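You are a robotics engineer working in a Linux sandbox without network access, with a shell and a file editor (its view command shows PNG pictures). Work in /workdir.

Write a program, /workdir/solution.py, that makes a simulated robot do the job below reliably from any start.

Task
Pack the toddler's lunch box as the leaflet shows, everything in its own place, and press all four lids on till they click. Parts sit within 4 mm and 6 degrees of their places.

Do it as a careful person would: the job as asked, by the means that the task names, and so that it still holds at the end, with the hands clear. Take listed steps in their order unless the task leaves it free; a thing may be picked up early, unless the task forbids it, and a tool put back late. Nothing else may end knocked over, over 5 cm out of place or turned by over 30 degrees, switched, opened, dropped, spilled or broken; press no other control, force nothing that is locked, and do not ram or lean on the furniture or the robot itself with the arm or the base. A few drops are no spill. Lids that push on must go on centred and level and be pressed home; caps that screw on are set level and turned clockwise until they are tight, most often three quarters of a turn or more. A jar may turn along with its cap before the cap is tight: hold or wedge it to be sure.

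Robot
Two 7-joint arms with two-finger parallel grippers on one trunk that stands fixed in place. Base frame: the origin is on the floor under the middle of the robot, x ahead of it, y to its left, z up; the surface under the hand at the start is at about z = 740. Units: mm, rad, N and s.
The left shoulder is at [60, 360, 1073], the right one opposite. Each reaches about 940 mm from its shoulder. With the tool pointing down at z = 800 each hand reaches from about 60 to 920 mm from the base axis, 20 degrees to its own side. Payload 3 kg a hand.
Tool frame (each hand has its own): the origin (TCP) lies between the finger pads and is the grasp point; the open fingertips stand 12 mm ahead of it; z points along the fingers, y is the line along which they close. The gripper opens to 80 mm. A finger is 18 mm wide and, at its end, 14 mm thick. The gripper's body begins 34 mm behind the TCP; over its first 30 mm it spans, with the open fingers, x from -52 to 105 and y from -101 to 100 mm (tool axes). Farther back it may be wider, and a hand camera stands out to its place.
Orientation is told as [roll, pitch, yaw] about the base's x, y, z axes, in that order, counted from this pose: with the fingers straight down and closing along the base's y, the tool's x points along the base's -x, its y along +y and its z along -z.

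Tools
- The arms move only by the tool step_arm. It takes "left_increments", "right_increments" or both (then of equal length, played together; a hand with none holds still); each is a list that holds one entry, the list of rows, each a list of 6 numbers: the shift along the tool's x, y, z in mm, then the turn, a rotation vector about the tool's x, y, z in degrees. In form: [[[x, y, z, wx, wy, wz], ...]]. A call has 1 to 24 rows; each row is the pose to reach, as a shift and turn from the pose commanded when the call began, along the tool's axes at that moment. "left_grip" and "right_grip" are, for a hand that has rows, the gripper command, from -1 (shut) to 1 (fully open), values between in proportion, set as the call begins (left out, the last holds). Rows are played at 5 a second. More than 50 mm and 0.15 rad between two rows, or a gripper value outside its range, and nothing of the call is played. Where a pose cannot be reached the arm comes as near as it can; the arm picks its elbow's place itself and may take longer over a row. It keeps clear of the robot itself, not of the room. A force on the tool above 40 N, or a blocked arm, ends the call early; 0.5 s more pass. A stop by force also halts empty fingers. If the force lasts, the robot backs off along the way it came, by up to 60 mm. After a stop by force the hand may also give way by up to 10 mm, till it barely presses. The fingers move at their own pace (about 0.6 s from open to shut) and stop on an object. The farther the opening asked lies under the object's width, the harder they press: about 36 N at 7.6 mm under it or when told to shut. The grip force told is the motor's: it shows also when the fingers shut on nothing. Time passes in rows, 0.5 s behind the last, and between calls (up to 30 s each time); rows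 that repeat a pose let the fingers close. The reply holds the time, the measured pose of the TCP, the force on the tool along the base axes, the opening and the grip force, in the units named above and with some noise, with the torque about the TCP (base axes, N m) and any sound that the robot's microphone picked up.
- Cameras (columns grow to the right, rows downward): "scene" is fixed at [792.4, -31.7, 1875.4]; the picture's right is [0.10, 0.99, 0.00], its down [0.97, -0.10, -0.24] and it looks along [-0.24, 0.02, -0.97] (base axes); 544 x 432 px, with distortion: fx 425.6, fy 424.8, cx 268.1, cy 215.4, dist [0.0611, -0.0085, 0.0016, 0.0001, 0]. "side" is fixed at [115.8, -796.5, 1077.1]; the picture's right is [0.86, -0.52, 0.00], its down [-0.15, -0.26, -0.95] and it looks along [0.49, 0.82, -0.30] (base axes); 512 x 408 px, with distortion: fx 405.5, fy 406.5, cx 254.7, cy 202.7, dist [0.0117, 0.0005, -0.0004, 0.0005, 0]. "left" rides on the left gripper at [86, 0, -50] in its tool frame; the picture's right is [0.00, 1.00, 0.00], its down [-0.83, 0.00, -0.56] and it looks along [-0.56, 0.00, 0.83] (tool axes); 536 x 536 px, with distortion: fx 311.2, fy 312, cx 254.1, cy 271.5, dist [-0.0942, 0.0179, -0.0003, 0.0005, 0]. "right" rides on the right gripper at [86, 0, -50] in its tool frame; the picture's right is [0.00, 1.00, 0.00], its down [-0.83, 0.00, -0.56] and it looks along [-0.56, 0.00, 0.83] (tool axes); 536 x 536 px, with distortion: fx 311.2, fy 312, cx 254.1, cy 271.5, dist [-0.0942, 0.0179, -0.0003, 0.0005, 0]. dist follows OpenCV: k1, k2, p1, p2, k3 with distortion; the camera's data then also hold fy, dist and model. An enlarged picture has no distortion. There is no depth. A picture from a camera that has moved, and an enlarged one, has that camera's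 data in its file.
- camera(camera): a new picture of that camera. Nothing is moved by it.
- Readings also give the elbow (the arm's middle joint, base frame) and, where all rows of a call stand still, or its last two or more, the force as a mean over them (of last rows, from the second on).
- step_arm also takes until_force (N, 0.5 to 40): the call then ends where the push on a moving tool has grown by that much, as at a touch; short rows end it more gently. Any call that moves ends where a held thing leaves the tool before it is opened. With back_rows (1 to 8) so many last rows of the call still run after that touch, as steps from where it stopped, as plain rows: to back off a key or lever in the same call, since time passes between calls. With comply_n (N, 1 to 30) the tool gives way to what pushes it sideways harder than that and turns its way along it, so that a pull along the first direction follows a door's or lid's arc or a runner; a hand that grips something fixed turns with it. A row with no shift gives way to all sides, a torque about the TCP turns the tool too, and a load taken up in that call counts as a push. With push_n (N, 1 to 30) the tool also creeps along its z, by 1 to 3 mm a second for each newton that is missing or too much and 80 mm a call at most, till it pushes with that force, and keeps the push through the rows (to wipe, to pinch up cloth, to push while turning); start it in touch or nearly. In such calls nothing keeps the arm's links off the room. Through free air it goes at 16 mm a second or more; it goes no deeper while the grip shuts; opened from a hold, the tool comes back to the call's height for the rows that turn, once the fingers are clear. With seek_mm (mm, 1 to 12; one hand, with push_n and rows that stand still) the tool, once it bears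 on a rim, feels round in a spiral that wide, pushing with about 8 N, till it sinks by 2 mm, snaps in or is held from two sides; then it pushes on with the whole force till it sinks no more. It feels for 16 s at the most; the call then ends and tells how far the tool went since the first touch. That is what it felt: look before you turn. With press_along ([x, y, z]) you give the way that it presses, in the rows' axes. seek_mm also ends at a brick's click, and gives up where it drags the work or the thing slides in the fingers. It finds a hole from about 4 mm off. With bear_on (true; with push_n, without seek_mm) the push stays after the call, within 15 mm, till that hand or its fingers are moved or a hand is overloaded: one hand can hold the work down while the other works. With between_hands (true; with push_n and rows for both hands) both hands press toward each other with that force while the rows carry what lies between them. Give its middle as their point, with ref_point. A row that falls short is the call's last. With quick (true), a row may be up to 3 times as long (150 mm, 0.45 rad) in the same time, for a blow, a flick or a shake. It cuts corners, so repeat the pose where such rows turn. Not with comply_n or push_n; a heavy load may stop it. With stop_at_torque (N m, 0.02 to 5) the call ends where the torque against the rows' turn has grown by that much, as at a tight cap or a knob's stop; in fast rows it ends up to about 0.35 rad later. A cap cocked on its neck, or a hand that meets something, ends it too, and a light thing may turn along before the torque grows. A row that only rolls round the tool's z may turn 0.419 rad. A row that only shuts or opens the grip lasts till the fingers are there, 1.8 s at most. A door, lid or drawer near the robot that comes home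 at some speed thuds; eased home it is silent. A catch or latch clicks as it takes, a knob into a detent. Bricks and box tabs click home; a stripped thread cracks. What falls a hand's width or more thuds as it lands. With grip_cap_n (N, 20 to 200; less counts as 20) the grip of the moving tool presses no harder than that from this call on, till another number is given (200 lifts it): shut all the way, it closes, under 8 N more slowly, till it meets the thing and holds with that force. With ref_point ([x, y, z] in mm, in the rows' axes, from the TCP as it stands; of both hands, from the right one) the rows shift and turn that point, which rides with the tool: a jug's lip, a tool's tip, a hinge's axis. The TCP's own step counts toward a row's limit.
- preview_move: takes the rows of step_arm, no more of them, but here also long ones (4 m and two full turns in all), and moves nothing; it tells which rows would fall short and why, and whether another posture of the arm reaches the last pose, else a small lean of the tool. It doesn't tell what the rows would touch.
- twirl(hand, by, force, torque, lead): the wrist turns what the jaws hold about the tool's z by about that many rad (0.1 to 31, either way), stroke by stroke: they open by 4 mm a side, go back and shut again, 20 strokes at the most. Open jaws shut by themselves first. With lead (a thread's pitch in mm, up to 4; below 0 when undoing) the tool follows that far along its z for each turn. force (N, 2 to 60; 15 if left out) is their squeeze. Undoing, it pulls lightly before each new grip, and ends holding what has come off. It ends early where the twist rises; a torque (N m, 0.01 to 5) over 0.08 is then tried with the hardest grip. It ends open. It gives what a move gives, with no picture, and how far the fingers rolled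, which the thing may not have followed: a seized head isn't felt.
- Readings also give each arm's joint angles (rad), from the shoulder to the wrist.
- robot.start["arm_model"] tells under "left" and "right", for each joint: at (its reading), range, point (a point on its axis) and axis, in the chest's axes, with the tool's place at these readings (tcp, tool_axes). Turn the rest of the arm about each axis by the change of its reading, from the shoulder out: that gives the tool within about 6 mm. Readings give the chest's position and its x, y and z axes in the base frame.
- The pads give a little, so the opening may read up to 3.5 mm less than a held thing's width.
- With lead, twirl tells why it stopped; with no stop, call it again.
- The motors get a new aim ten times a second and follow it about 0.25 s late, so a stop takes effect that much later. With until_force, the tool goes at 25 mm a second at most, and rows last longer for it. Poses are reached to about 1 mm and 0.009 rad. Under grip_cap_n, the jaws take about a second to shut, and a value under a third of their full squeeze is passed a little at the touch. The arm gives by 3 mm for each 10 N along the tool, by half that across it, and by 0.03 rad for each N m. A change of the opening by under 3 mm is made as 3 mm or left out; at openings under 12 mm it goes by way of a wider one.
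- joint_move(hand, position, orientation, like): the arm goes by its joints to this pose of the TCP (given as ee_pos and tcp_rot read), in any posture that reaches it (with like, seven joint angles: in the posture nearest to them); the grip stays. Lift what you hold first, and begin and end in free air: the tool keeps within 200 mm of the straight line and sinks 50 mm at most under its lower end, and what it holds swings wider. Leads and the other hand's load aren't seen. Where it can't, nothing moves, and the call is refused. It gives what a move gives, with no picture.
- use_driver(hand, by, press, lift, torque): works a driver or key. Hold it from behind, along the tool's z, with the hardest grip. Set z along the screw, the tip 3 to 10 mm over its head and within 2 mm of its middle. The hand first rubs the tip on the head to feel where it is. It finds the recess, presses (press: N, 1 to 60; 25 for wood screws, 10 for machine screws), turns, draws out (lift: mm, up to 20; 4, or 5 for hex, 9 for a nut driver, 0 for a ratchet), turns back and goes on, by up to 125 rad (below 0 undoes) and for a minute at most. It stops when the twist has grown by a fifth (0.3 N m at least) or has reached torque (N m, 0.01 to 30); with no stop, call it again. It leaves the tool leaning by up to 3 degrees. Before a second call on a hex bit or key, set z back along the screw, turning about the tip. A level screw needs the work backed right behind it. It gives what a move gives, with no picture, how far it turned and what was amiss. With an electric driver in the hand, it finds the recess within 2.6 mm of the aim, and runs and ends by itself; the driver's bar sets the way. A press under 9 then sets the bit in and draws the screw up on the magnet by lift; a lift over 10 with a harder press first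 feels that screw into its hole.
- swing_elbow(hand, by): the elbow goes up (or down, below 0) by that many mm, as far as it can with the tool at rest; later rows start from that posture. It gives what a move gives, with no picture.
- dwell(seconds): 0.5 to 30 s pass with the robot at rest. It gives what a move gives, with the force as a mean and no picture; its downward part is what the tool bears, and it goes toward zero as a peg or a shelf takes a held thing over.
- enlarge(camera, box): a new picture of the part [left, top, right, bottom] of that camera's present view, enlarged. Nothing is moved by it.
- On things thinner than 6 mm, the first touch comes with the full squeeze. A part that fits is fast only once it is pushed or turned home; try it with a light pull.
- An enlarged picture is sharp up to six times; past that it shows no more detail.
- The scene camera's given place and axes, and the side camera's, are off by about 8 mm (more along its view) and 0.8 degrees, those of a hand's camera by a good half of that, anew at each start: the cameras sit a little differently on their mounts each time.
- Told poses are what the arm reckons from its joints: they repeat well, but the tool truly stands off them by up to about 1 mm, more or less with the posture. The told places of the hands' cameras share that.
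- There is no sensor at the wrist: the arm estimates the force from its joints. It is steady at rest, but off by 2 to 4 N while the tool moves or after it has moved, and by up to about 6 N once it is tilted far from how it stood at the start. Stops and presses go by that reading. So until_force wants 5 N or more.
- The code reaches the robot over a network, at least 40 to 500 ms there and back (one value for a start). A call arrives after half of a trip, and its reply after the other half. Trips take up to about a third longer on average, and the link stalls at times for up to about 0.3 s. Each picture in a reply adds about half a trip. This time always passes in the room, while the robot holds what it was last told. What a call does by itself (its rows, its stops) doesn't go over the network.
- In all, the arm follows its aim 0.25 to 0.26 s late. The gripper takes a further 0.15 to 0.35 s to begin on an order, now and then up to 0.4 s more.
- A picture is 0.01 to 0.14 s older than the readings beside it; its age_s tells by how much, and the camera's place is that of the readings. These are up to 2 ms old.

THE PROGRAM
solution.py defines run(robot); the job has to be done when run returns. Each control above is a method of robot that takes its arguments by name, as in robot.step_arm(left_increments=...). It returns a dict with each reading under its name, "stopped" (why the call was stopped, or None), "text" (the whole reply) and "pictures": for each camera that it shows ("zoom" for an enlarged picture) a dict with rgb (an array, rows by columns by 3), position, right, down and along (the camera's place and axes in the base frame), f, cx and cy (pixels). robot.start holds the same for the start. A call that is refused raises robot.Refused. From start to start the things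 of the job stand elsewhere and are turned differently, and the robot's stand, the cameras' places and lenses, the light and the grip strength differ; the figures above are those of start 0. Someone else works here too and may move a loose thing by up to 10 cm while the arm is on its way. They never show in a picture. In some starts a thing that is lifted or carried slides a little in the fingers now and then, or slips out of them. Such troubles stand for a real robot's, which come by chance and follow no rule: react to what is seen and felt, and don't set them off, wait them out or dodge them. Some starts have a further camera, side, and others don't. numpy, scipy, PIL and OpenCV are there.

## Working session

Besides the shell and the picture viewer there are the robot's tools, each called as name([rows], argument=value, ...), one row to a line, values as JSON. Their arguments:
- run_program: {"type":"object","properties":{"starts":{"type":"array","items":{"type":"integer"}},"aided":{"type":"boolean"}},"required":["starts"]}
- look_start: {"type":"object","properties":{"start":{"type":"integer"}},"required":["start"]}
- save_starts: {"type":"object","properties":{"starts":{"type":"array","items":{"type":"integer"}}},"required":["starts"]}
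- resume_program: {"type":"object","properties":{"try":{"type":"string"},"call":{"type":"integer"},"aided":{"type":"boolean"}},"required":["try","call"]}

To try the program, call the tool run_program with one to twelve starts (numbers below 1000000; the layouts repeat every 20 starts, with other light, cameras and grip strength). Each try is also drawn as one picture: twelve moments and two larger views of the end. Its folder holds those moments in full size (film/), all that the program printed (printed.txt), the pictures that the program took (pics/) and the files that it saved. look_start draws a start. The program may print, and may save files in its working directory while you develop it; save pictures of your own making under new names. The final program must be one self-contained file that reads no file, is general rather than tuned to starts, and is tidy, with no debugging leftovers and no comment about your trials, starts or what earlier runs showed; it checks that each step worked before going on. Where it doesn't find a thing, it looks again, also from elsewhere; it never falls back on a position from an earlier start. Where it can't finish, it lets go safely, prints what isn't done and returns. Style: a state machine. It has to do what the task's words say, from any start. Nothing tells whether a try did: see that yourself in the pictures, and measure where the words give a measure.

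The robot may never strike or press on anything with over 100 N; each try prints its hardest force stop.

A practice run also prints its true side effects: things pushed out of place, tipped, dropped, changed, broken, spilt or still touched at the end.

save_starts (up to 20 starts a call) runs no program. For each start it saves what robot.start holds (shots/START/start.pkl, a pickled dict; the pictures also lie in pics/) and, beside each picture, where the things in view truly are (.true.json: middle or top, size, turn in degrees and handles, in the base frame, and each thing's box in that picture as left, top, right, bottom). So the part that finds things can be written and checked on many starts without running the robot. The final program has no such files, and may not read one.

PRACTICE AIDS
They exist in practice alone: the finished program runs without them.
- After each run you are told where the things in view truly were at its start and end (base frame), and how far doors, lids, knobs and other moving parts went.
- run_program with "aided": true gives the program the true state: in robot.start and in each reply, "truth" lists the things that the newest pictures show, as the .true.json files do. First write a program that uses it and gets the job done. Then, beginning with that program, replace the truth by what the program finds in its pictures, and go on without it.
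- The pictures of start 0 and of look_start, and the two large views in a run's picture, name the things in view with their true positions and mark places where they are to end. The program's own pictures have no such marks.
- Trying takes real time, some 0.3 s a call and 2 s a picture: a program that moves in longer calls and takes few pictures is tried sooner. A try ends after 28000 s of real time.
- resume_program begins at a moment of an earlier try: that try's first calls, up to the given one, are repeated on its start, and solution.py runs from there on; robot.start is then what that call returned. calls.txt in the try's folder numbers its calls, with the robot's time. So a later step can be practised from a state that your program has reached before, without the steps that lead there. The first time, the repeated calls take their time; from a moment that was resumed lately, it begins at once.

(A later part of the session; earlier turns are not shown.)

```bash
cd /workdir; cat src/d_search.py; cat src/e_plan.py
```

```text
# ----------------------------------------------------------------------------- finding

GRID = 3.0
CREDIBLE = 0.38
WORK_AREA = np.array([[240.0, -720.0], [1060.0, 720.0]])


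def plan_view(colour, height, views, area):
    """How strongly the views show a colour at each place of a level plane."""
    x, y = np.mgrid[area[0, 0]:area[1, 0]:GRID, area[0, 1]:area[1, 1]:GRID]
    points = np.c_[x.ravel(), y.ravel(), np.full(x.size, height)]
    total, weights = np.zeros(x.shape), np.full(x.shape, 0.03)
    for view in views:
        pixels = view.project(points)[0].reshape(*x.shape, 2)
        steepness = ((view.eye[2] - height) / np.linalg.norm(points - view.eye, axis=1)).reshape(x.shape)
        weight = view.sample(view.field(), pixels) * steepness ** 4
        table = np.median(view.contrast(colour)[view.field() > 0][::16])
        total += weight * np.maximum(view.sample(view.contrast(colour), pixels) - table, -0.1)
        weights += weight
    return (total / weights).astype(np.float32)


def stencil(kind, frame):
    """A filter that answers to a thing's footprint standing out from its surround."""
    half = int(np.linalg.norm(kind.size[:2]) / 2 / GRID) + 9
    inside = np.zeros((2 * half + 1,) * 2, np.uint8)
    for points, colour in kind.hulls:
        if colour == kind.colour:
            corners = (apply(frame, points)[:, 1::-1] / GRID + half) * 16
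            cv2.fillConvexPoly(inside, cv2.convexHull(corners.astype(np.int32)), 1, shift=4)
    smear = int((0.55 * kind.size[2] - kind.size[1]) / 2 / GRID)
    if smear > 0:
        inside = cv2.dilate(inside, disc(smear))
    away = cv2.distanceTransform(1 - inside, cv2.DIST_L2, 3)
    core = (inside > 0) & (cv2.distanceTransform(inside, cv2.DIST_L2, 3) < 7)
    surround = (away > 1) & (away < 6)
    return (core / core.sum() - surround / surround.sum()).astype(np.float32)


def guesses(kind, rest, views, area, number):
    """The likeliest frames on the table for a thing that lies in this way."""
    coloured = apply(rest, np.vstack([points for points, colour in kind.hulls if colour == kind.colour]))
    rest = shifted(rest, (coloured.min(0) + coloured.max(0)) * (-0.5, -0.5, 0))
    image = plan_view(kind.colour, TABLE + min(apply(rest, kind.middle)[2] + 3, 22), views, area)
    order = kind.symmetry if tilt_of(rest) < 0.1 else 1
    step = np.clip(14 / max(kind.size[:2]), 4 * DEG, 30 * DEG)
    yaws = np.arange(0, 2 * np.pi / order, step) if order else [0.0]
    answers = np.array([cv2.filter2D(image, -1, stencil(kind, level(0, 0, 0, yaw) @ rest)) for yaw in yaws])
    best = answers.max(0)
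    peaks = np.argwhere((best == cv2.dilate(best, np.ones((9, 9)))) & (best > 0.1))
    frames = []
    for i, j in sorted(peaks, key=lambda peak: -best[tuple(peak)])[:number]:
        yaw = yaws[answers[:, i, j].argmax()]
        turns = [0] if order != 1 else [0, np.pi] if kind.symmetry else np.arange(8) * np.pi / 4
        frames += [level(*(area[0] + GRID * np.array([i, j])), TABLE, yaw + extra) @ rest for extra in turns]
    return frames


def best_views(kind, frame, views, number=4):
    """The views that show most of a thing, and from nearest."""
    points = apply(frame, kind.points[::max(len(kind.points) // 24, 1)])
    merits = [view.sees(points).mean() ** 2 / np.linalg.norm(view.eye - frame[:3, 3]) for view in views]
    return [views[k] for k in np.argsort(merits)[::-1][:number] if merits[k] > 0.1 * max(merits)]


def footings(kind, frame, supports):
    """The ways in which a thing at this place may rest: on the table, on a support, or against its edge.

    Yields each as a starting frame, its prior and the handicap of its score.
    """
    middle = apply(frame, kind.middle)
    base = shifted(frame, UP * (TABLE - apply(frame, kind.points)[:, 2].min()))
    on_table = True
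    for support in supports:
        local, half = apply(inverse(support.frame), middle)[:2], support.kind.size[:2] / 2
        outward = local - np.clip(local, -half + 6, half - 6)
        beyond, height = (abs(local) - half).max(), support.kind.size[2]
        on_table &= beyond > -6
        if beyond < 6:
            start = shifted(base, UP * height)
            yield start, resting(kind, start), 0.0
        if -6 < beyond < max(kind.size[:2]) / 2 + 8 and kind.size[0] < 150:
            down = unit(support.frame[:3, :2] @ outward)
            slope = np.arctan2(height, max(kind.size[:2]) * 0.75)
            start = moved(base, np.r_[0, 0, height * 0.7, slope * np.cross(UP, down)], kind.middle)
            yield start, resting(kind, start, 2.0, 0.1), 0.03
    if on_table:
        yield base, resting(kind, base), 0.0


def settle(kind, frame, views, supports, screens=(), reaches=(10, 6, 4, 2.5, 1.5)):
    """The best fit of a thing near this frame."""
    views = best_views(kind, frame, views)
    fits = [Thing(kind, frame)]
    for start, prior, handicap in footings(kind, frame, supports) if views else ():
        fits.append(fit(kind, start, views, prior, reaches, screens))
        fits[-1].score -= handicap
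    return max(fits, key=lambda thing: thing.score)


def search(kind, views, supports=(), screens=(), area=WORK_AREA):
    """All that looks like this kind of thing in the views, the best first."""
    number = kind.count + (7 if kind.colour in PALE else 3)
    reaches = (25, 15, 10, 6, 4, 2.5, 1.5) if kind.size[0] > 150 else (10, 6, 4, 2.5, 1.5)
    frames = [frame for rest in kind.rests for frame in guesses(kind, rest, views, area, number)]
    if kind in DIVIDERS:
        frames += [rack.frame @ level(0, y, 0) for rack in supports if rack.kind is RACK for y in SLOTS]
    found = [settle(kind, frame, views, supports, screens, reaches) for frame in frames]
    return sorted(found, key=lambda thing: -thing.trust)


def overlap(first, second):
    """Whether two fitted things claim the same room."""
    def inside(thing, other):
        return cv2.pointPolygonTest(other.footprint, tuple(map(float, thing.middle[:2])), True) > -6

    return (first.kind in SUPPORTS) == (second.kind in SUPPORTS) and (inside(first, second) or inside(second, first))


def discover(wanted, views, known, area=WORK_AREA):
    """Looks for as many things of each kind as wanted says, apart from the known ones."""
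    found = []
    for group in ((BOX, LEAFLET, COVER, BOARD, RACK), PARTS):
        there = known + found
        supports = [thing for thing in there if thing.kind in SUPPORTS]
        screens = [thing for thing in there if thing.kind in (BOX, RACK)]
        fits = [thing for kind in group if wanted.get(kind) for thing in search(kind, views, supports, screens, area)]
        for thing in sorted(fits, key=lambda thing: -thing.trust):
            if (thing.trust > CREDIBLE and sum(other.kind is thing.kind for other in found) < wanted[thing.kind]
                    and not any(overlap(thing, other) for other in known + found)):
                found.append(thing)
    return found


# ----------------------------------------------------------------------------- planning

def surface(solids, spacing):
    """Points spread over the faces of blocks."""
    points = []
    for solid in solids:
        low, high = solid.min(0), solid.max(0)
        axes = [np.linspace(a, b, int(np.ceil((b - a) / spacing)) + 1) for a, b in zip(low, high)]
        grid = np.stack(np.meshgrid(*axes), -1).reshape(-1, 3)
        points.append(grid[np.any((grid == low) | (grid == high), axis=1)])
    return np.vstack(points)


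CAMERA = pose((86, 0, -50), turn((0, -34 * DEG, 0)))
BODY = np.vstack([surface([block((-29, 29), (-100, 100), (-56, -35)), block((-51, -30), (-45, 45), (-80, -58))], 11.0),
                  apply(CAMERA, surface([block((-12, 12), (-12, 12), (-18, 0))], 9.0))])
WRIST = surface([block((-33, 33), (-100, 100), (-105, -60)), block((-60, 60), (-60, 60), (-260, -110))], 30.0)


@lru_cache
def finger_points(opening):
    return surface(hand_blocks(opening)[1:], 4.8)


class Terrain:
    """The height of all that stands on the table, widened by three margins."""

    TIGHT, EASY, WIDE = 2, 5, 8

    def __init__(self, things):
        self.origin = WORK_AREA[0]
        heights = np.zeros(np.diff(WORK_AREA, axis=0)[0].astype(int), np.float32)
        solids = [apply(thing.frame, solid) for thing in things for solid in thing.kind.solids]
        for solid in sorted(solids, key=lambda solid: solid[:, 2].max()):
            corners = ((solid[:, 1::-1] - self.origin[::-1]) * 16).astype(np.int32)
            cv2.fillConvexPoly(heights, cv2.convexHull(corners), float(solid[:, 2].max() - TABLE), shift=4)
        self.heights = {margin: cv2.dilate(heights, disc(margin)) for margin in (0, self.TIGHT, self.EASY, self.WIDE)}

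    def under(self, points, margin):
        heights = self.heights[margin]
        cells = np.clip(np.rint(points[:, :2] - self.origin).astype(int), 0, np.array(heights.shape) - 1)
        return TABLE + heights[cells[:, 0], cells[:, 1]]

    def room(self, frame, points, margin):
        """How far points of a frame could sink before they touch."""
        placed = apply(frame, points)
        return (placed[:, 2] - self.under(placed, margin)).min()

    def hand_room(self, frame, opening, margin=TIGHT):
        return min(self.room(frame, finger_points(opening), margin), self.room(frame, BODY, self.WIDE) - 1.5,
                   self.room(frame, WRIST, self.WIDE) - 10)


@dataclass
class Hold:
    """How the jaws take a kind of thing: they close along its y."""
    height: float               # of the TCP over its foot
    width: float
    squeeze: float              # the opening asked
    offsets: tuple = (0,)       # along its length
    rolls: tuple = (0,)         # leans and
    skews: tuple = (0,)         # turns of the hand, in degrees, that it follows when the jaws shut
    soft: bool = False

    @property
    def release(self):
        return self.width + 6


ROLLS = (0, -3, 3, -6, 6, -9, 9, -12, 12, -16, 16, -20, 20)
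HOLDS = {
    LONG_DIVIDER: Hold(32, 4, 0, (0, -15, 15, -55, 55), ROLLS),
    SHORT_DIVIDER: Hold(32, 4, 0, (-19, 19, 0), ROLLS),
    ORANGE_POT: Hold(41, 50, 44), GREEN_POT: Hold(41, 50, 44), PURPLE_POT: Hold(41, 50, 44),
    POT_LID: Hold(16.5, 57, 50), SANDWICH: Hold(24, 50, 46, (0, -8, 8), ROLLS[:5]),
    RICE_CAKE: Hold(17, 50, 41, soft=True), MUFFIN: Hold(31, 50, 40, skews=(0, -8, 8, -16, 16), soft=True),
    FORK: Hold(18, 16, 10, (-16, -2, -34), ROLLS), SPOON: Hold(18, 16, 10, (-16, -2, -34), ROLLS),
    ICE_PACK: Hold(46, 20, 13, (0, -18, 18, -34, 34, -47, 47), ROLLS), COVER: Hold(36, 14, 0, (0, -15, 15), ROLLS[:5]),
}


@dataclass
class Option:
    """One way to take a thing or to put it down."""
    cost: float
    tool: np.ndarray
    opening: float = 0.0        # of the jaws on their way down
    fall: float = 0.0           # of the thing after it is let go


@dataclass
class Plan:
    cost: float
    arm: Arm
    thing: Thing
    grasp: np.ndarray           # the tool in the thing's frame
    pick: Option
    place: Option
    spot: np.ndarray = None     # where the thing is put down on its way, if it is


def spins(kind):
    count = kind.symmetry or 24
    return [level(0, 0, 0, 2 * np.pi * k / count) for k in range(count)]


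def grasps(kind):
    """The tool frames in which a thing can be held, with what each costs."""
    hold = HOLDS[kind]
    for rank, offset in enumerate(hold.offsets):
        for flip in (0, np.pi) if kind.symmetry == 1 else (0,):
            for pitch in range(-88, 89, 8) if kind.falls else range(-48, 49, 8):
                pads = level(offset, 0, hold.height - 6, flip) @ pose(rotation=turn((0, pitch * DEG, 0)))
                lift = 6 + min(abs(pitch), 40) / 25
                yield pads @ pose((0, 0, lift)) @ DOWN, 0.1 * abs(offset - hold.offsets[0]) + 0.1 * abs(pitch)


def aligned(thing):
    """A thing's frame; a round one is turned so that its y is level."""
    if thing.kind.symmetry:
        return thing.frame
    return thing.frame @ level(0, 0, 0, np.arctan2(thing.frame[2, 1], thing.frame[2, 0]) if tilt_of(thing.frame) > 0.03
                               else -yaw_of(thing.frame))


def strain(arm, frame):
    """What an arm's posture costs; infinite where it does not reach."""
    if not arm.reaches(frame) or tilt_of(frame @ DOWN) > 50 * DEG:
        return np.inf
    twist, reserve = abs(arm.twist(frame)) / DEG, arm.reserve(frame)
    return (0.3 * tilt_of(frame @ DOWN) / DEG + 0.02 * twist + 0.2 * max(twist - 125, 0) + 0.3 * max(12 - reserve, 0)
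            + 0.6 * max(8 - arm.wrist_bend(frame) / DEG, 0) + 0.02 * max(-arm.side * frame[1, 3] - 100, 0))


def best_pick(arm, thing, grasp, terrain):
    """The best tool pose from which the shutting jaws bring a thing into this grasp."""
    hold, frame, options = HOLDS[thing.kind], aligned(thing), []
    for spin in spins(thing.kind):
        exact = frame @ spin @ grasp
        if abs(exact[2, 1]) < 0.45 and exact[2, 2] < -0.5 and arm.reserve(exact) > -70:
            for roll, skew in product(hold.rolls, hold.skews):
                pads = exact @ pose(rotation=turn((roll * DEG, 0, skew * DEG)))
                cost = abs(roll) + 0.15 * roll ** 2 + 1.5 * abs(skew) + 30 * abs(exact[2, 1])
                options.append(Option(strain(arm, pads) + cost, pads))
    spare = np.clip(thing.kind.size[2] + 6 - hold.height, 1.5, 5)
    best = Option(np.inf, frame)
    for option in sorted(options, key=lambda option: option.cost):
        for extra, margin, penalty in ((19, Terrain.EASY, 0), (14, Terrain.TIGHT, 6), (9, Terrain.TIGHT, 16)):
            if option.cost + penalty < best.cost:
                opening = max(hold.width + extra, 14)
                lift = max(1.5 - terrain.hand_room(option.tool, opening, margin), 0)
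                if lift < spare and option.cost + penalty + 3 * lift < best.cost:
                    best = Option(option.cost + penalty + 3 * lift, shifted(option.tool, UP * lift), opening)
    return best


def set_down(arm, kind, pads, terrain):
    """The lowest that the tool can come towards this pose with room to let go."""
    if not arm.reaches(pads) and not arm.reaches(shifted(pads, UP * 30)):
        return Option(np.inf, pads)
    hold = HOLDS[kind]
    fall = max(1 - min(terrain.hand_room(pads, opening) for opening in (max(hold.width - 8 * hold.soft, 0), hold.release)), 0)
    pads = shifted(pads, UP * fall)
    return Option(strain(arm, pads) + fall, pads, hold.release, fall)


def best_place(arm, kind, goals, grasp, terrain):
    """goals are the frames at which the thing may be put, each with its cost."""
    options = []
    for goal, cost in goals:
        options.append(set_down(arm, kind, goal @ grasp, terrain))
        options[-1].cost += cost
    return min(options, key=lambda option: option.cost)


def equals(kind, goal):
    return [(goal @ spin, 0.0) for spin in spins(kind)]


class Planner:
    """Finds the arm and the grasp with which a thing gets to its place."""

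    def __init__(self, arms, things, thing):
        self.arms, self.thing, self.kind = arms, thing, thing.kind
        self.others = [other for other in things if other is not thing]
        self.without = Terrain(self.others)
        terrain = Terrain(things)
        picks = [(arm, grasp, cost, best_pick(arm, thing, grasp, terrain))
                 for arm in arms for grasp, cost in grasps(self.kind)]
        self.picks = [entry for entry in picks if entry[3].cost < np.inf]

    def towards(self, goals, spot=None):
        plans = []
        for arm, grasp, cost, pick in sorted(self.picks, key=lambda entry: entry[2] + entry[3].cost)[:24]:
            place = best_place(arm, self.kind, goals, grasp, self.without)
            if place.cost < np.inf:
                plans.append(Plan(cost + pick.cost + place.cost, arm, self.thing, grasp, pick, place, spot))
        return plans

    def spots(self):
        """Free, level places between the other things, the handiest first."""
        heights = self.without.heights[0][::2, ::2]
        edges = cv2.morphologyEx(heights, cv2.MORPH_GRADIENT, np.ones((3, 3))) > 1
        room = 2 * cv2.distanceTransform(1 - edges.astype(np.uint8), cv2.DIST_L2, 5)
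        low = heights < BOARD.size[2] + 1
        middles = np.array([thing.middle[:2] for thing in self.others + [self.thing] if thing.kind is not LEAFLET])
        among = cv2.convexHull(middles.astype(np.float32))
        box = next(thing for thing in self.others if thing.kind is BOX)
        needed = np.linalg.norm(self.kind.size[:2]) / 2 + 8
        rated = []
        for i, j in 10 * np.argwhere((low & (room > needed))[::10, ::10]):
            place = WORK_AREA[0] + 2 * np.array([i, j])
            if (cv2.pointPolygonTest(among, tuple(place), True) > 0
                    and cv2.pointPolygonTest(box.footprint, tuple(place), True) < 0):
                far = max(np.linalg.norm(place - arm.shoulder[:2]) for arm in self.arms)
                cost = max(needed + 45 - room[i, j], 0) + 0.25 * max(far - 760, 0) + 0.03 * np.linalg.norm(place - self.thing.middle[:2])
                rated.append((cost, np.r_[place, TABLE + heights[i, j]]))
        chosen = []
        for _, place in sorted(rated, key=lambda entry: entry[0]):
            if all(np.linalg.norm(place - other) > 70 for other in chosen):
                chosen.append(place)
        return chosen[:5]

    def attitudes(self):
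        """The ways to put the thing down on its way, each with its cost."""
        upright = [(np.eye(4), 0.0)]
        if tilt_of(self.thing.frame) < 45 * DEG:
            return upright
        tipped = [(lying(self.kind.points, (0, lean * DEG, 0)), 1.2 * abs(lean)) for lean in (-24, -12, 12, 24)]
        return upright + tipped + [(lying(self.kind.points, (0, s * tilt_of(self.thing.frame), 0)), 70.0) for s in (-1, 1)]

    def onward(self, frame, goals):
        """What it would cost to go on from a frame with a straight hand."""
        thing = Thing(self.kind, frame)
        return min([40 + goals[0][0][2, 3] - TABLE + 100] + [
            cost + best_pick(arm, thing, grasp, self.without).cost + place
            for arm, grasp, cost, place in self.straight_places(goals)])

    def straight_places(self, goals):
        if not hasattr(self, "places"):
            self.places = [(arm, grasp, cost, best_place(arm, self.kind, goals, grasp, self.without).cost)
                           for arm in self.arms for grasp, cost in grasps(self.kind) if tilt_of(grasp @ DOWN) < 10 * DEG]
            self.places = sorted(self.places, key=lambda entry: entry[2] + entry[3])[:8]
        return self.places

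    def plans(self, goal, detour):
        """All plans, the best first; a stop on the way costs the detour."""
        goals = equals(self.kind, goal)
        plans = [plan for plan in self.towards(goals) if plan.place.fall < 62]
        for plan in plans:
            plan.cost += 1.0 * tilt_of(plan.grasp @ DOWN) / DEG
        ideal = min(cost + place for _, _, cost, place in self.straight_places(goals))
        if self.kind not in DIVIDERS and min([plan.cost for plan in plans] + [np.inf]) > ideal + detour:
            for spot in self.spots():
                for yaw in np.arange(0, 2 * np.pi, np.pi / 4) if self.kind.symmetry else (0,):
                    frame = level(*spot, yaw)
                    turns = spins(self.kind) if not self.kind.symmetry else [np.eye(4)]
                    stops = [(frame @ spin @ attitude, cost) for spin in turns for attitude, cost in self.attitudes()]
                    ways = [plan for plan in self.towards(stops, frame) if plan.place.fall < 4]
                    rest = detour + self.onward(frame, goals) if ways else 0
                    for plan in ways:
                        plan.cost += rest
                    plans += ways
        return sorted(plans, key=lambda plan: plan.cost)
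```

```bash
cd /workdir; cat vt.py data.py t6.py t8.py collect.py; ls runs | tail -30; cat t1.py
```

```text
import glob,pickle,os,time
exec(''.join(open(f).read() for f in sorted(glob.glob('/workdir/src/[a-e]_*.py'))))
from data import *; from m import montage
def draw(view,things,pad=25,size=330,screens=(),reach=2,box=None):
    K=4; pts=[]
    for t in things: pts.append(view.project(apply(t.frame,t.kind.points))[0])
    pts=np.vstack(pts).clip(0,535); c=(pts.min(0)+pts.max(0))/2; h=np.ptp(pts,axis=0).max()/2*1.15+6
    if box is not None: c,h=np.array(box[:2]),box[2]
    k=size/(2*h); M=np.array([[k,0,size/2-k*c[0]],[0,k,size/2-k*c[1]]])
    im=cv2.warpAffine(view.raw[:,:,::-1].copy(),M,(size,size),flags=cv2.INTER_CUBIC)
    for t in things:
        e=match(t.kind,t.frame,view,reach,screens)
        if not len(e): continue
        uv=view.project(apply(t.frame,e[:,:3]))[0]@M[:,:2].T+M[:,2]
        for u,r in zip(uv,e):
            good=abs(r[9])<max(1/r[7],1.2) and r[8]>.5
            cv2.circle(im,tuple((u*16).round().astype(int)),14,(0,255,0) if good else (255,0,255),-1,cv2.LINE_AA,4)
    cv2.putText(im,' '.join('%.2f'%t.score for t in things),(3,14),0,.5,(0,255,255),1)
    return im
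def boxtruth(T):
    t=T[0]; return level(*t['centre'][:2],TABLE,wrap((t['yaw']+90)*DEG,np.pi))
def views_of(s):
    D,T=dataset(s); B=boxtruth(T); res={}
    for arm in('left','right'):
        E=[e for e in D if e['arm']==arm]
        for e in E: e['view']=View(e['pic'],e['tool'],e['width'],np.zeros(6),np.ones(3))
        cal=[e['view'] for e in E if e['tag']=='calib']; bal=table_colour(cal)
        for e in E: e['view'].rebalance(bal)
        mount,bf=calibrate([e['view'] for e in E if e['tag'] in('calib','survey')],B)
        for e in E: e['view'].remount(mount)
        res[arm]=(mount,bf,bal)
    return D,T,res
KIND={'long divider':LONG_DIVIDER,'short divider':SHORT_DIVIDER,'purple snack pot':PURPLE_POT,'green snack pot':GREEN_POT,'orange snack pot':ORANGE_POT,
 'sandwich square':SANDWICH,'rice cake':RICE_CAKE,'mini muffin':MUFFIN,'ice pack':ICE_PACK,'chunky spoon':SPOON,'chunky fork':FORK,'snack pot lid':POT_LID,'lunch box':BOX}
def tframe(t):
    k=KIND[t['name']]; return level(*t['centre'][:2],t['centre'][2]-k.size[2]/2,t['yaw']*DEG)

def standing(h=TABLE,slack=.3): return lambda frame: np.r_[(frame[2, 3] - h) / slack, frame[:2, 2] / 0.001]
def surv(D): return [e['view'] for e in D if e['tag'] in('survey','calib')]
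import json,glob,cv2,numpy as np,os
RUNS={int(d.split('start')[1]):d for d in sorted(glob.glob('/workdir/runs/01[01]_start*'))}
def pic(path):
    path=path.replace('.png',''); d=json.load(open(path+'.json'))
    d={k:(np.array(v) if isinstance(v,list) else v) for k,v in d.items()}
    d['rgb']=cv2.imread(path+'.png')[:,:,::-1].copy(); return d
def dataset(s):
    d=RUNS[s]; L=json.load(open(d+'/log.json'))
    f=[x for x in sorted(glob.glob(d+'/pics/*.png'))[4:] if 'scene' not in x]
    assert len(f)==len(L['log'])
    return [dict(tag=l[0],arm=l[1],tool=np.array(l[2]),width=l[3],q=l[4],pic=pic(x),path=x) for l,x in zip(L['log'],f)],L['truth']
from vt import *
import sys
np.set_printoptions(precision=1,suppress=True,linewidth=200)
for s in (list(map(int,sys.argv[1:])) or RUNS):
    D,T,res=views_of(s); V=surv(D); t0=time.time()
    F=discover({k:k.count for k in KINDS},V,[])
    o='%d %.0fs '%(s,time.time()-t0)
    for k in KINDS:
        n=sum(t.kind is k for t in F)
        if n!=k.count: o+=' MISSING %s;'%k.name
    used=[]
    for t in T:
        c=[f for f in F if f.kind is KIND[t['name']]]
        if not c: continue
        f=min(c,key=lambda f:np.linalg.norm(f.middle-t['centre'])); e=f.middle-t['centre']; used.append(f)
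        ye=wrap(yaw_of(f.frame)-t['yaw']*DEG,np.pi/(2 if f.kind is SANDWICH else 1))/DEG if f.kind.symmetry and f.kind is not BOX else 0
        te=tilt_of(f.frame)/DEG-t['tilt']
        if np.linalg.norm(e)>3.5 or abs(ye)>3 or abs(te)>5 or f.score<.6: o+=' %s e%s y%.0f t%.0f/%d s%.2f;'%(f.kind.name,e,ye,te,t['tilt'],f.score)
    o+=' || '+' '.join('%s %.2f'%(f.kind.name[-4:],f.score) for f in F if f not in used)
    print(o,flush=True)
    pickle.dump([(f.kind.name,f.frame) for f in F],open('world%d.pkl'%s,'wb'))
from vt import *
import sys
np.set_printoptions(precision=0,suppress=True,linewidth=200)
Q=np.pi/2
STEPS=[(LONG_DIVIDER,-18,14.5,4,Q),(SHORT_DIVIDER,-18,-20,4,0),(SHORT_DIVIDER,-18,49,4,0),(ORANGE_POT,15.5,-54.5,4,0),(GREEN_POT,15.5,14.5,4,0),(PURPLE_POT,15.5,83.5,4,0),
(POT_LID,15.5,-54.5,36.5,0),(POT_LID,15.5,14.5,36.5,0),(POT_LID,15.5,83.5,36.5,0),(MUFFIN,-51.5,14.5,4,0),(RICE_CAKE,-51.5,-54.5,4,0),(SANDWICH,-51.5,83.5,4,0),(RICE_CAKE,-51.5,-54.5,20,0),(SANDWICH,-51.5,83.5,26,0),
(FORK,66.5,-58.75,4,-Q),(SPOON,66.5,58.75,4,-Q),(ICE_PACK,-18,-103,4,0),(COVER,0,0,47,Q)]
N={k.name:k for k in KINDS}; arms=[Arm(None,n,{}) for n in('left','right')]
for s in (list(map(int,sys.argv[1:])) or RUNS):
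    W=[Thing(N[n],f) for n,f in pickle.load(open('world%d.pkl'%s,'rb'))]
    box=[t for t in W if t.kind is BOX][0]; box.frame=level(*box.frame[:3,3],wrap(yaw_of(box.frame),np.pi)); done=[]; t0=time.time(); print('---',s,box.frame[:2,3])
    for k,u,v,z,yaw in STEPS:
        goal=box.frame@level(u,v,z,yaw); o=''
        for hop in range(3):
            P=sorted([p for t in W if t.kind is k and t not in done for p in Planner(arms,W,t).plans(goal,30)[:1]],key=lambda p:p.cost)
            if not P: o+=' NONE'; break
            p=P[0]; o+=' | %s c%.0f %s pick t%.0f c%.0f o%.0f g(%.0f,p%.0f) place z%.0f fall %.0f'%(p.arm.name[0],p.cost,p.thing.middle[:2],tilt_of(p.pick.tool@DOWN)/DEG,p.pick.cost,p.pick.opening,p.grasp[0,3],tilt_of(p.grasp@DOWN)/DEG,p.place.tool[2,3],p.place.fall)
            if p.spot is None: p.thing.frame=goal; done.append(p.thing); break
            f=p.place.tool@inverse(p.grasp); o+=' VIA %s t%.0f'%(p.spot[:3,3],tilt_of(f)/DEG); p.thing.frame=p.spot if tilt_of(f)<.6 else f
        if len(sys.argv)==2 or 'VIA' in o or 'NONE' in o or p.pick.cost>12 or tilt_of(p.grasp@DOWN)>.05: print(k.name,o)
    print('%.0fs'%(time.time()-t0))

def run(robot):
    rd=dict(robot.start); arms={n:Arm(robot,n,rd) for n in('left','right')}
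    T=robot.start['truth']; log=[]
    def snap(a,tag):
        r=robot.camera(camera=a.name); rd.update(r); log.append((tag,a.name,a.pose.tolist(),a.read('grip_width'),a.read('joint angles')))
    def go(a,g):
        s=a.move(g)
        if s: print('stop',s,g[:3,3].round())
    B=np.array([t for t in T if t['name']=='lunch box'][0]['centre'])
    for a in arms.values(): go(a,a.home)
    robot.camera(camera='scene')
    for a in arms.values():
        for x,y in [(B[0]-110,420),(B[0]-110,140),(B[0]+70,140),(B[0]+70,420)]:
            go(a,tool((x,y*a.side,1080),0)); snap(a,'survey')
        for yaw,z in [(60,1000),(-20,960),(-105,1000)]:
            yaw*=a.side*DEG
            go(a,tool((B[0]-25*np.cos(yaw),B[1]-25*np.sin(yaw),z),yaw)); snap(a,'calib')
        names=['sandwich square','rice cake','mini muffin','long divider','chunky spoon'] if a.side>0 else ['snack pot lid','purple snack pot','orange snack pot','ice pack','chunky fork']
        for t in T:
            if t['name'] in names:
                c=np.array(t['centre']); 
                for dy,h in [(0,135),(-70,75)][:2 if t['name'] in names[:3] and a.side>0 else 1]:
                    b=a.bearing(c); p=np.r_[c[:2],c[2]+h]; yaw=b+dy*DEG*a.side
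                    if c[0]>B[0]+130 and a.side<0 or t['name']=='long divider': p[2]+=40
                    while a.reserve(tool(p,yaw))<5: p[:2]-=5*np.array([np.cos(b),np.sin(b)]); yaw=b
                    go(a,raised_to(a.pose,max(a.pose[2,3],890))); go(a,tool(p,yaw)); snap(a,t['name'])
        go(a,raised_to(a.pose,950)); go(a,a.home)
    import json; json.dump(dict(log=log,truth=T),open('log.json','w'))
002_start8
003_start8
004_start0
005_start0
006_start0
007_start0
008_start0
009_start0
010_start26
011_start20
011_start21
011_start22
011_start23
011_start24
011_start25
011_start27
011_start28
011_start29
011_start31
011_start34
011_start38
from vt import *
np.set_printoptions(precision=1,suppress=True,linewidth=200)
for s in RUNS:
    t0=time.time(); D,T,res=views_of(s); B=boxtruth(T); o=''
    for arm,(m,bf,bal) in res.items():
        th=[fit(BOX,bf,[e['view']],standing(slack=.3),(3,2,1.5)) for e in D if e['arm']==arm and e['tag'] in('calib','survey')]
        o+=' | err %s %.2f sc %s'%((bf-B)[:2,3],(yaw_of(bf)-yaw_of(B))/DEG,' '.join('%.1f'%(np.linalg.norm((t.frame-bf)[:3,3])) for t in th))
    print(s,o,'%.1fs'%(time.time()-t0))
```

View /workdir/start0/pics/000_scene.png

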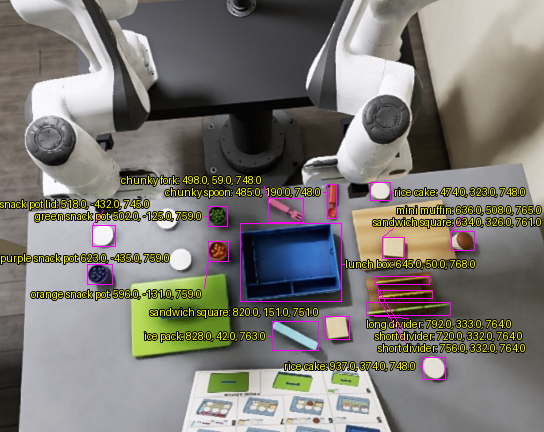

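```bash
cd /workdir; ls runs/009_start0 runs/009_start0/pics | head -80; cat runs/009_start0/calls.txt | head -30; cat devlib.py; cat tr.py m.py
```

```text
runs/009_start0:
calls.txt
film
film.png
pics
printed.txt
solution.py

runs/009_start0/pics:
228_left.json
228_left.png
230_left.json
230_left.png
234_scene.json
234_scene.png
242_scene.json
242_scene.png
250_left.json
250_left.png
253_left.json
253_left.png
258_scene.json
258_scene.png
265_right.json
265_right.png
266_zoom.json
266_zoom.png
268_zoom.json
268_zoom.png
272_zoom.json
272_zoom.png
1 1.8 s step_arm
2 1.8 s enlarge
3 1.9 s enlarge
4 5.1 s step_arm
5 5.2 s enlarge
6 5.2 s enlarge
7 7.6 s step_arm
8 10.8 s step_arm
9 12.4 s step_arm
10 14.5 s step_arm
11 16.1 s step_arm
12 18.6 s step_arm
13 19.6 s step_arm
14 19.7 s camera
15 22.5 s step_arm
16 24.2 s step_arm
17 25.6 s step_arm
18 25.6 s camera
19 28.2 s step_arm
20 29.8 s step_arm
21 31.9 s step_arm
22 33.5 s step_arm
23 36.6 s step_arm
24 37.6 s step_arm
25 37.6 s camera
26 39.9 s step_arm
27 41.3 s step_arm
28 42.4 s step_arm
29 42.5 s camera
30 45.7 s step_arm
import numpy as np, cv2, json
from scipy.spatial.transform import Rotation as Rot
R0=np.diag([-1.,1.,-1.])
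def ori(yaw=0,pitch=0,roll=0):
    return Rot.from_euler('xyz',[roll,pitch,yaw],degrees=True).as_matrix()@R0
class D:
    def __init__(s,robot):
        s.r=robot; s.last=dict(robot.start)
    def up(s,r):
        s.last.update({k:v for k,v in r.items()}); return r
    def pose(s,h):
        return np.array(s.last[h+'_ee_pos'],float),Rot.from_euler('xyz',s.last[h+'_tcp_rot']).as_matrix()@R0
    def go(s,h,p=None,R=None,grip=None,step=40,hold=1,v=None,**kw):
        for it in range(5):
            p0,Ra=s.pose(h)
            p1=p0 if p is None else np.array(p,float); R1=Ra if R is None else R
            d=Ra.T@(p1-p0); w=Rot.from_matrix(Ra.T@R1).as_rotvec()
            n=max(1,int(np.ceil(max(np.linalg.norm(d)/step,np.linalg.norm(w)/0.14))))
            rows=[list(map(float,np.r_[d*k/n,np.degrees(w)*k/n])) for k in range(1,n+1)]
            more=len(rows)+hold>24
            rows=(rows+[rows[-1]]*hold)[:24]
            a={h+'_increments':[rows]}; a.update(kw)
            if grip is not None: a[h+'_grip']=float(np.clip(grip/40-1,-1,1))
            r=s.up(s.r.step_arm(**a))
            if r['stopped'] or not more: break
        extra=[l for l in r['text'].split('\n') if not l.startswith(('left_','right_','chest','clock')) and 'joints allow' not in l and not l.startswith('stopped')]
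        if v or extra or r['stopped']: print(v or '',np.round(p1,1),'->',r[h+'_ee_pos'],'F',r[h+'_ft_force'],'w',r[h+'_grip_width'],r[h+'_grip_force'],(r['stopped'] or '')[:60],extra or '')
        return r
    def truth(s,name):
        return [t for t in s.last['truth'] if t['name']==name]
    def zoom_at(s,cam,P,half):
        pic=s.r.camera(camera=cam)['pictures'][cam]
        return pic
def project(pic,P):
    q=np.array([pic['right'],pic['down'],pic['along']])@(np.array(P,float)-pic['position'])
    K=np.array([[pic['f'],0,pic['cx']],[0,pic.get('fy',pic['f']),pic['cy']],[0,0,1.]])
    return cv2.projectPoints(q.reshape(1,1,3),np.zeros(3),np.zeros(3),K,np.array(pic.get('dist',np.zeros(5)),float))[0].ravel(),q[2]
def campic(d,h):
    s=d.r.start; pic=dict(s['pictures'][h]); p0=np.array(s[h+'_ee_pos']); Ra=Rot.from_euler('xyz',s[h+'_tcp_rot']).as_matrix()@R0
    p,R=d.pose(h); T=R@Ra.T
    pic['position']=p+T@(pic['position']-p0)
    for k in ('right','down','along'): pic[k]=T@pic[k]
    return pic
def zoom(d,h,P,half):
    pic=campic(d,h) if h in('left','right') else d.r.start['pictures'][h]
    u,z=project(pic,P); r=half*pic['f']/z
    H,W=pic['rgb'].shape[:2]
    box=[int(max(0,u[0]-r)),int(max(0,u[1]-r)),int(min(W,u[0]+r)),int(min(H,u[1]+r))]
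    return d.r.enlarge(camera=h,box=box)['pictures']['zoom']
def look(d,h,P,dist,yaw=0,pitch=0,grip=None,off=0):
    R=ori(yaw,pitch); a=np.radians(34+off)
    along=R@np.array([-np.sin(a),0,np.cos(a)])
    return d.go(h,np.array(P)-along*dist-R@np.array([86,0,-50]),R,grip=grip)

def tru(d,n,i=0): 
    t=[t for t in d.r.start['truth'] if t['name']==n][i]; return np.array(t['centre']),t['yaw']
def now(d,n):
    r=d.r.camera(camera='scene'); print('   NOW',[(t['name'],t['centre'],t['yaw'],t['tilt']) for t in r['truth'] if n in t['name']])
import json,glob,pickle
def truth(s):
    out=[]
    for f in sorted(glob.glob(f'shots/{s}/pics/*.true.json')):
        for t in json.load(open(f))['things']:
            if not any(o['name']==t['name'] and o.get('centre')==t.get('centre') for o in out): out.append(t)
    return out
if __name__=='__main__':
    from collections import defaultdict
    D=defaultdict(list)
    for s in range(20):
        for t in truth(s): D[t['name']].append((s,t))
    for n,l in D.items():
        print(n,l[0][1]['size'], set(k for _,t in l for k in t), set(tuple(t['size']) for _,t in l))
        print('   ',' | '.join('%d: %d %d %d y%d%s'%(s,*t['centre'],t['yaw'],' T%d'%t['tilt'] if t['tilt'] else '') for s,t in l))
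    for s in range(20):
        st=pickle.load(open(f'shots/{s}/start.pkl','rb'))
        print(s,st['left_ee_pos'],st['left_tcp_rot'],st['right_ee_pos'],st['right_tcp_rot'],list(st['pictures']),st['pictures']['scene']['position'],st['pictures']['scene']['rgb'].shape,st['pictures']['left']['rgb'].shape,st['pictures']['left']['f'],st['chest position'])
import sys,cv2,numpy as np
def montage(files,out,cols=3,scale=1.0):
    ims=[cv2.imread(f) if isinstance(f,str) else f for f in files]
    h=max(i.shape[0] for i in ims); w=max(i.shape[1] for i in ims)
    rows=(len(ims)+cols-1)//cols
    M=np.zeros((rows*h,cols*w,3),np.uint8)
    for k,i in enumerate(ims):
        r,c=divmod(k,cols); M[r*h:r*h+i.shape[0],c*w:c*w+i.shape[1]]=i
    if scale!=1: M=cv2.resize(M,None,fx=scale,fy=scale,interpolation=cv2.INTER_AREA if scale<1 else cv2.INTER_CUBIC)
    cv2.imwrite(out,M)
if __name__=='__main__':
    montage(sys.argv[4:],sys.argv[1],int(sys.argv[2]),float(sys.argv[3]))
```

```bash
cd /workdir; head -c 5000 runs/009_start0/printed.txt; echo; ls runs/*/ | grep -v png | sort | uniq -c | sort -rn | head
```

```text
 [828.  42. 850.] -> [803.6, 42.3, 866.0] F [1.1, -0.2, -2.0] w 40.4 0.1  ['left hand out of reach, approached as far as the arm can: row 1 (row 1: the arm is stretched; short by 29.0 mm and 0.105 rad)']
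 [828.  42. 850.] -> [803.7, 42.4, 866.0] F [1.1, -0.2, -2.0] w 40.4 0.0  ['left hand out of reach, approached as far as the arm can: row 1 (row 1: the arm is stretched; short by 29.0 mm and 0.017 rad)']
down [828.  42. 789.] -> [804.2, 43.7, 857.9] F [1.5, 0.6, -0.3] w 40.4 0.0  ['left hand out of reach, approached as far as the arm can: row 1 (row 1: the arm is stretched; short by 9.0 mm and 0.0 rad)']
grip [804.2  43.7 857.9] -> [804.1, 43.6, 858.0] F [1.3, 0.6, -0.2] w 14.2 0.0  
 [808.  42. 870.] -> [804.8, 43.1, 861.4] F [1.6, -1.2, -1.0] w 14.2 0.0  ['left hand out of reach, approached as far as the arm can: row 1 (row 1: the arm is stretched; short by 10.0 mm and 0.017 rad)']
over [629.  -53.7 809. ] -> [629.5, -54.2, 808.6] F [-0.9, 0.1, 0.2] w 14.2 0.0  
down [636. 512. 776.] -> [636.5, 512.1, 775.9] F [-0.7, -0.6, -1.0] w 75.9 0.0  
grip50 [636.5 512.1 775.9] -> [636.5, 512.1, 775.9] F [-0.6, -0.6, -1.0] w 49.9 0.0  
grip47 [636.5 512.1 775.9] -> [636.5, 512.1, 775.8] F [0.0, -0.7, -1.0] w 47.1 0.3 stopped in row 5 (left hand): the held thing left the tool;  
grip44 [636.5 512.1 775.8] -> [636.5, 512.1, 775.8] F [-0.1, -0.7, -0.9] w 43.6 1.7 stopped in row 3 (left hand): the held thing left the tool;  
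up [636. 512. 850.] -> [635.9, 512.2, 850.3] F [-0.8, 0.2, -3.6] w 43.6 2.2  
set [480. 400. 760.] -> [479.8, 399.7, 775.1] F [1.3, -0.5, -2.4] w 43.6 2.2 stopped in row 18 (left hand): the force on the tool changed 
   NOW [('mini muffin', [480.0, 387.0, 760.0], 101.0, 0)]
grip50 [480.2 399.9 777.9] -> [480.1, 399.9, 777.9] F [0.0, -1.0, -4.6] w 49.6 0.1  
grip47 [480.1 399.9 777.9] -> [480.1, 399.9, 777.9] F [0.0, -1.1, -4.6] w 46.8 0.3  
grip44 [480.1 399.9 777.9] -> [480.1, 399.9, 777.9] F [-0.1, -1.0, -4.6] w 44.2 1.0  
grip0 [480.1 399.9 777.9] -> [480.1, 399.9, 777.8] F [0.0, -1.0, -4.5] w 17.2 32.0  
   NOW [('mini muffin', [480.0, 387.0, 760.0], 100.0, 0)]
far [880. 374. 830.] -> [879.1, 373.8, 830.3] F [0.5, -1.2, -1.7] w 69.6 0.1  
far [937. 374. 756.] -> [937.9, 374.7, 756.5] F [-0.1, -1.4, -2.0] w 69.6 0.0  
grip50 [937.9 374.7 756.5] -> [938.0, 374.7, 756.6] F [-0.1, -1.4, -2.0] w 49.6 0.1  
grip47 [938.  374.7 756.6] -> [938.0, 374.7, 756.6] F [-0.1, -1.4, -1.9] w 46.8 0.9 stopped in row 5 (left hand): the held thing left the tool;  
grip44 [938.  374.7 756.6] -> [938.0, 374.7, 756.7] F [-0.2, -1.4, -1.8] w 44.2 2.1  
grip41 [938.  374.7 756.7] -> [937.9, 374.7, 756.6] F [-0.1, -1.4, -2.0] w 41.5 3.7  
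up [880. 374. 830.] -> [879.6, 373.4, 829.9] F [-0.1, -1.0, -0.9] w 41.5 4.1  
[-0.248, 1.023, 0.248, 1.372, -0.642, 0.185, -2.724]
near [740. 470. 830.] -> [741.0, 471.1, 829.8] F [1.0, 0.1, -1.3] w 41.5 3.9  
[-0.442, 0.726, 0.162, 1.943, -0.794, -0.136, -2.679]
near [740. 470. 757.] -> [739.6, 469.9, 757.1] F [0.1, -1.0, -0.8] w 41.5 4.0  
   NOW [('rice cake', [473.0, 323.0, 748.0], 7.0, 0), ('rice cake', [739.0, 470.0, 748.0], -171.0, 0)]
grip [ 745.4 -239.5  775.9] -> [745.2, -239.7, 775.9] F [-0.2, 1.7, 0.7] w 13.7 35.9  
up [ 745. -240.  870.] -> [745.1, -240.5, 869.3] F [2.3, 1.7, -3.1] w 13.7 35.9  
touch [647.   49.3 810. ] -> [648.3, 49.4, 824.4] F [1.3, 2.2, -1.7] w 13.7 36.4 stopped in row 14 (right hand): the force on the tool change 
press15 [648.3  49.4 824.4] -> [648.7, 49.9, 824.2] F [-1.4, 0.1, 13.7] w 13.7 36.0  
press30 [648.7  49.9 824.2] -> [649.1, 50.5, 822.7] F [-6.6, -4.3, 28.7] w 13.7 35.9  ['heard: snap']

     21 pics
     20 solution.py
     20 printed.txt
     20 film
     20 calls.txt
     20 
     13 log.json
      1 runs/011_start38/:
      1 runs/011_start34/:
      1 runs/011_start31/:
```

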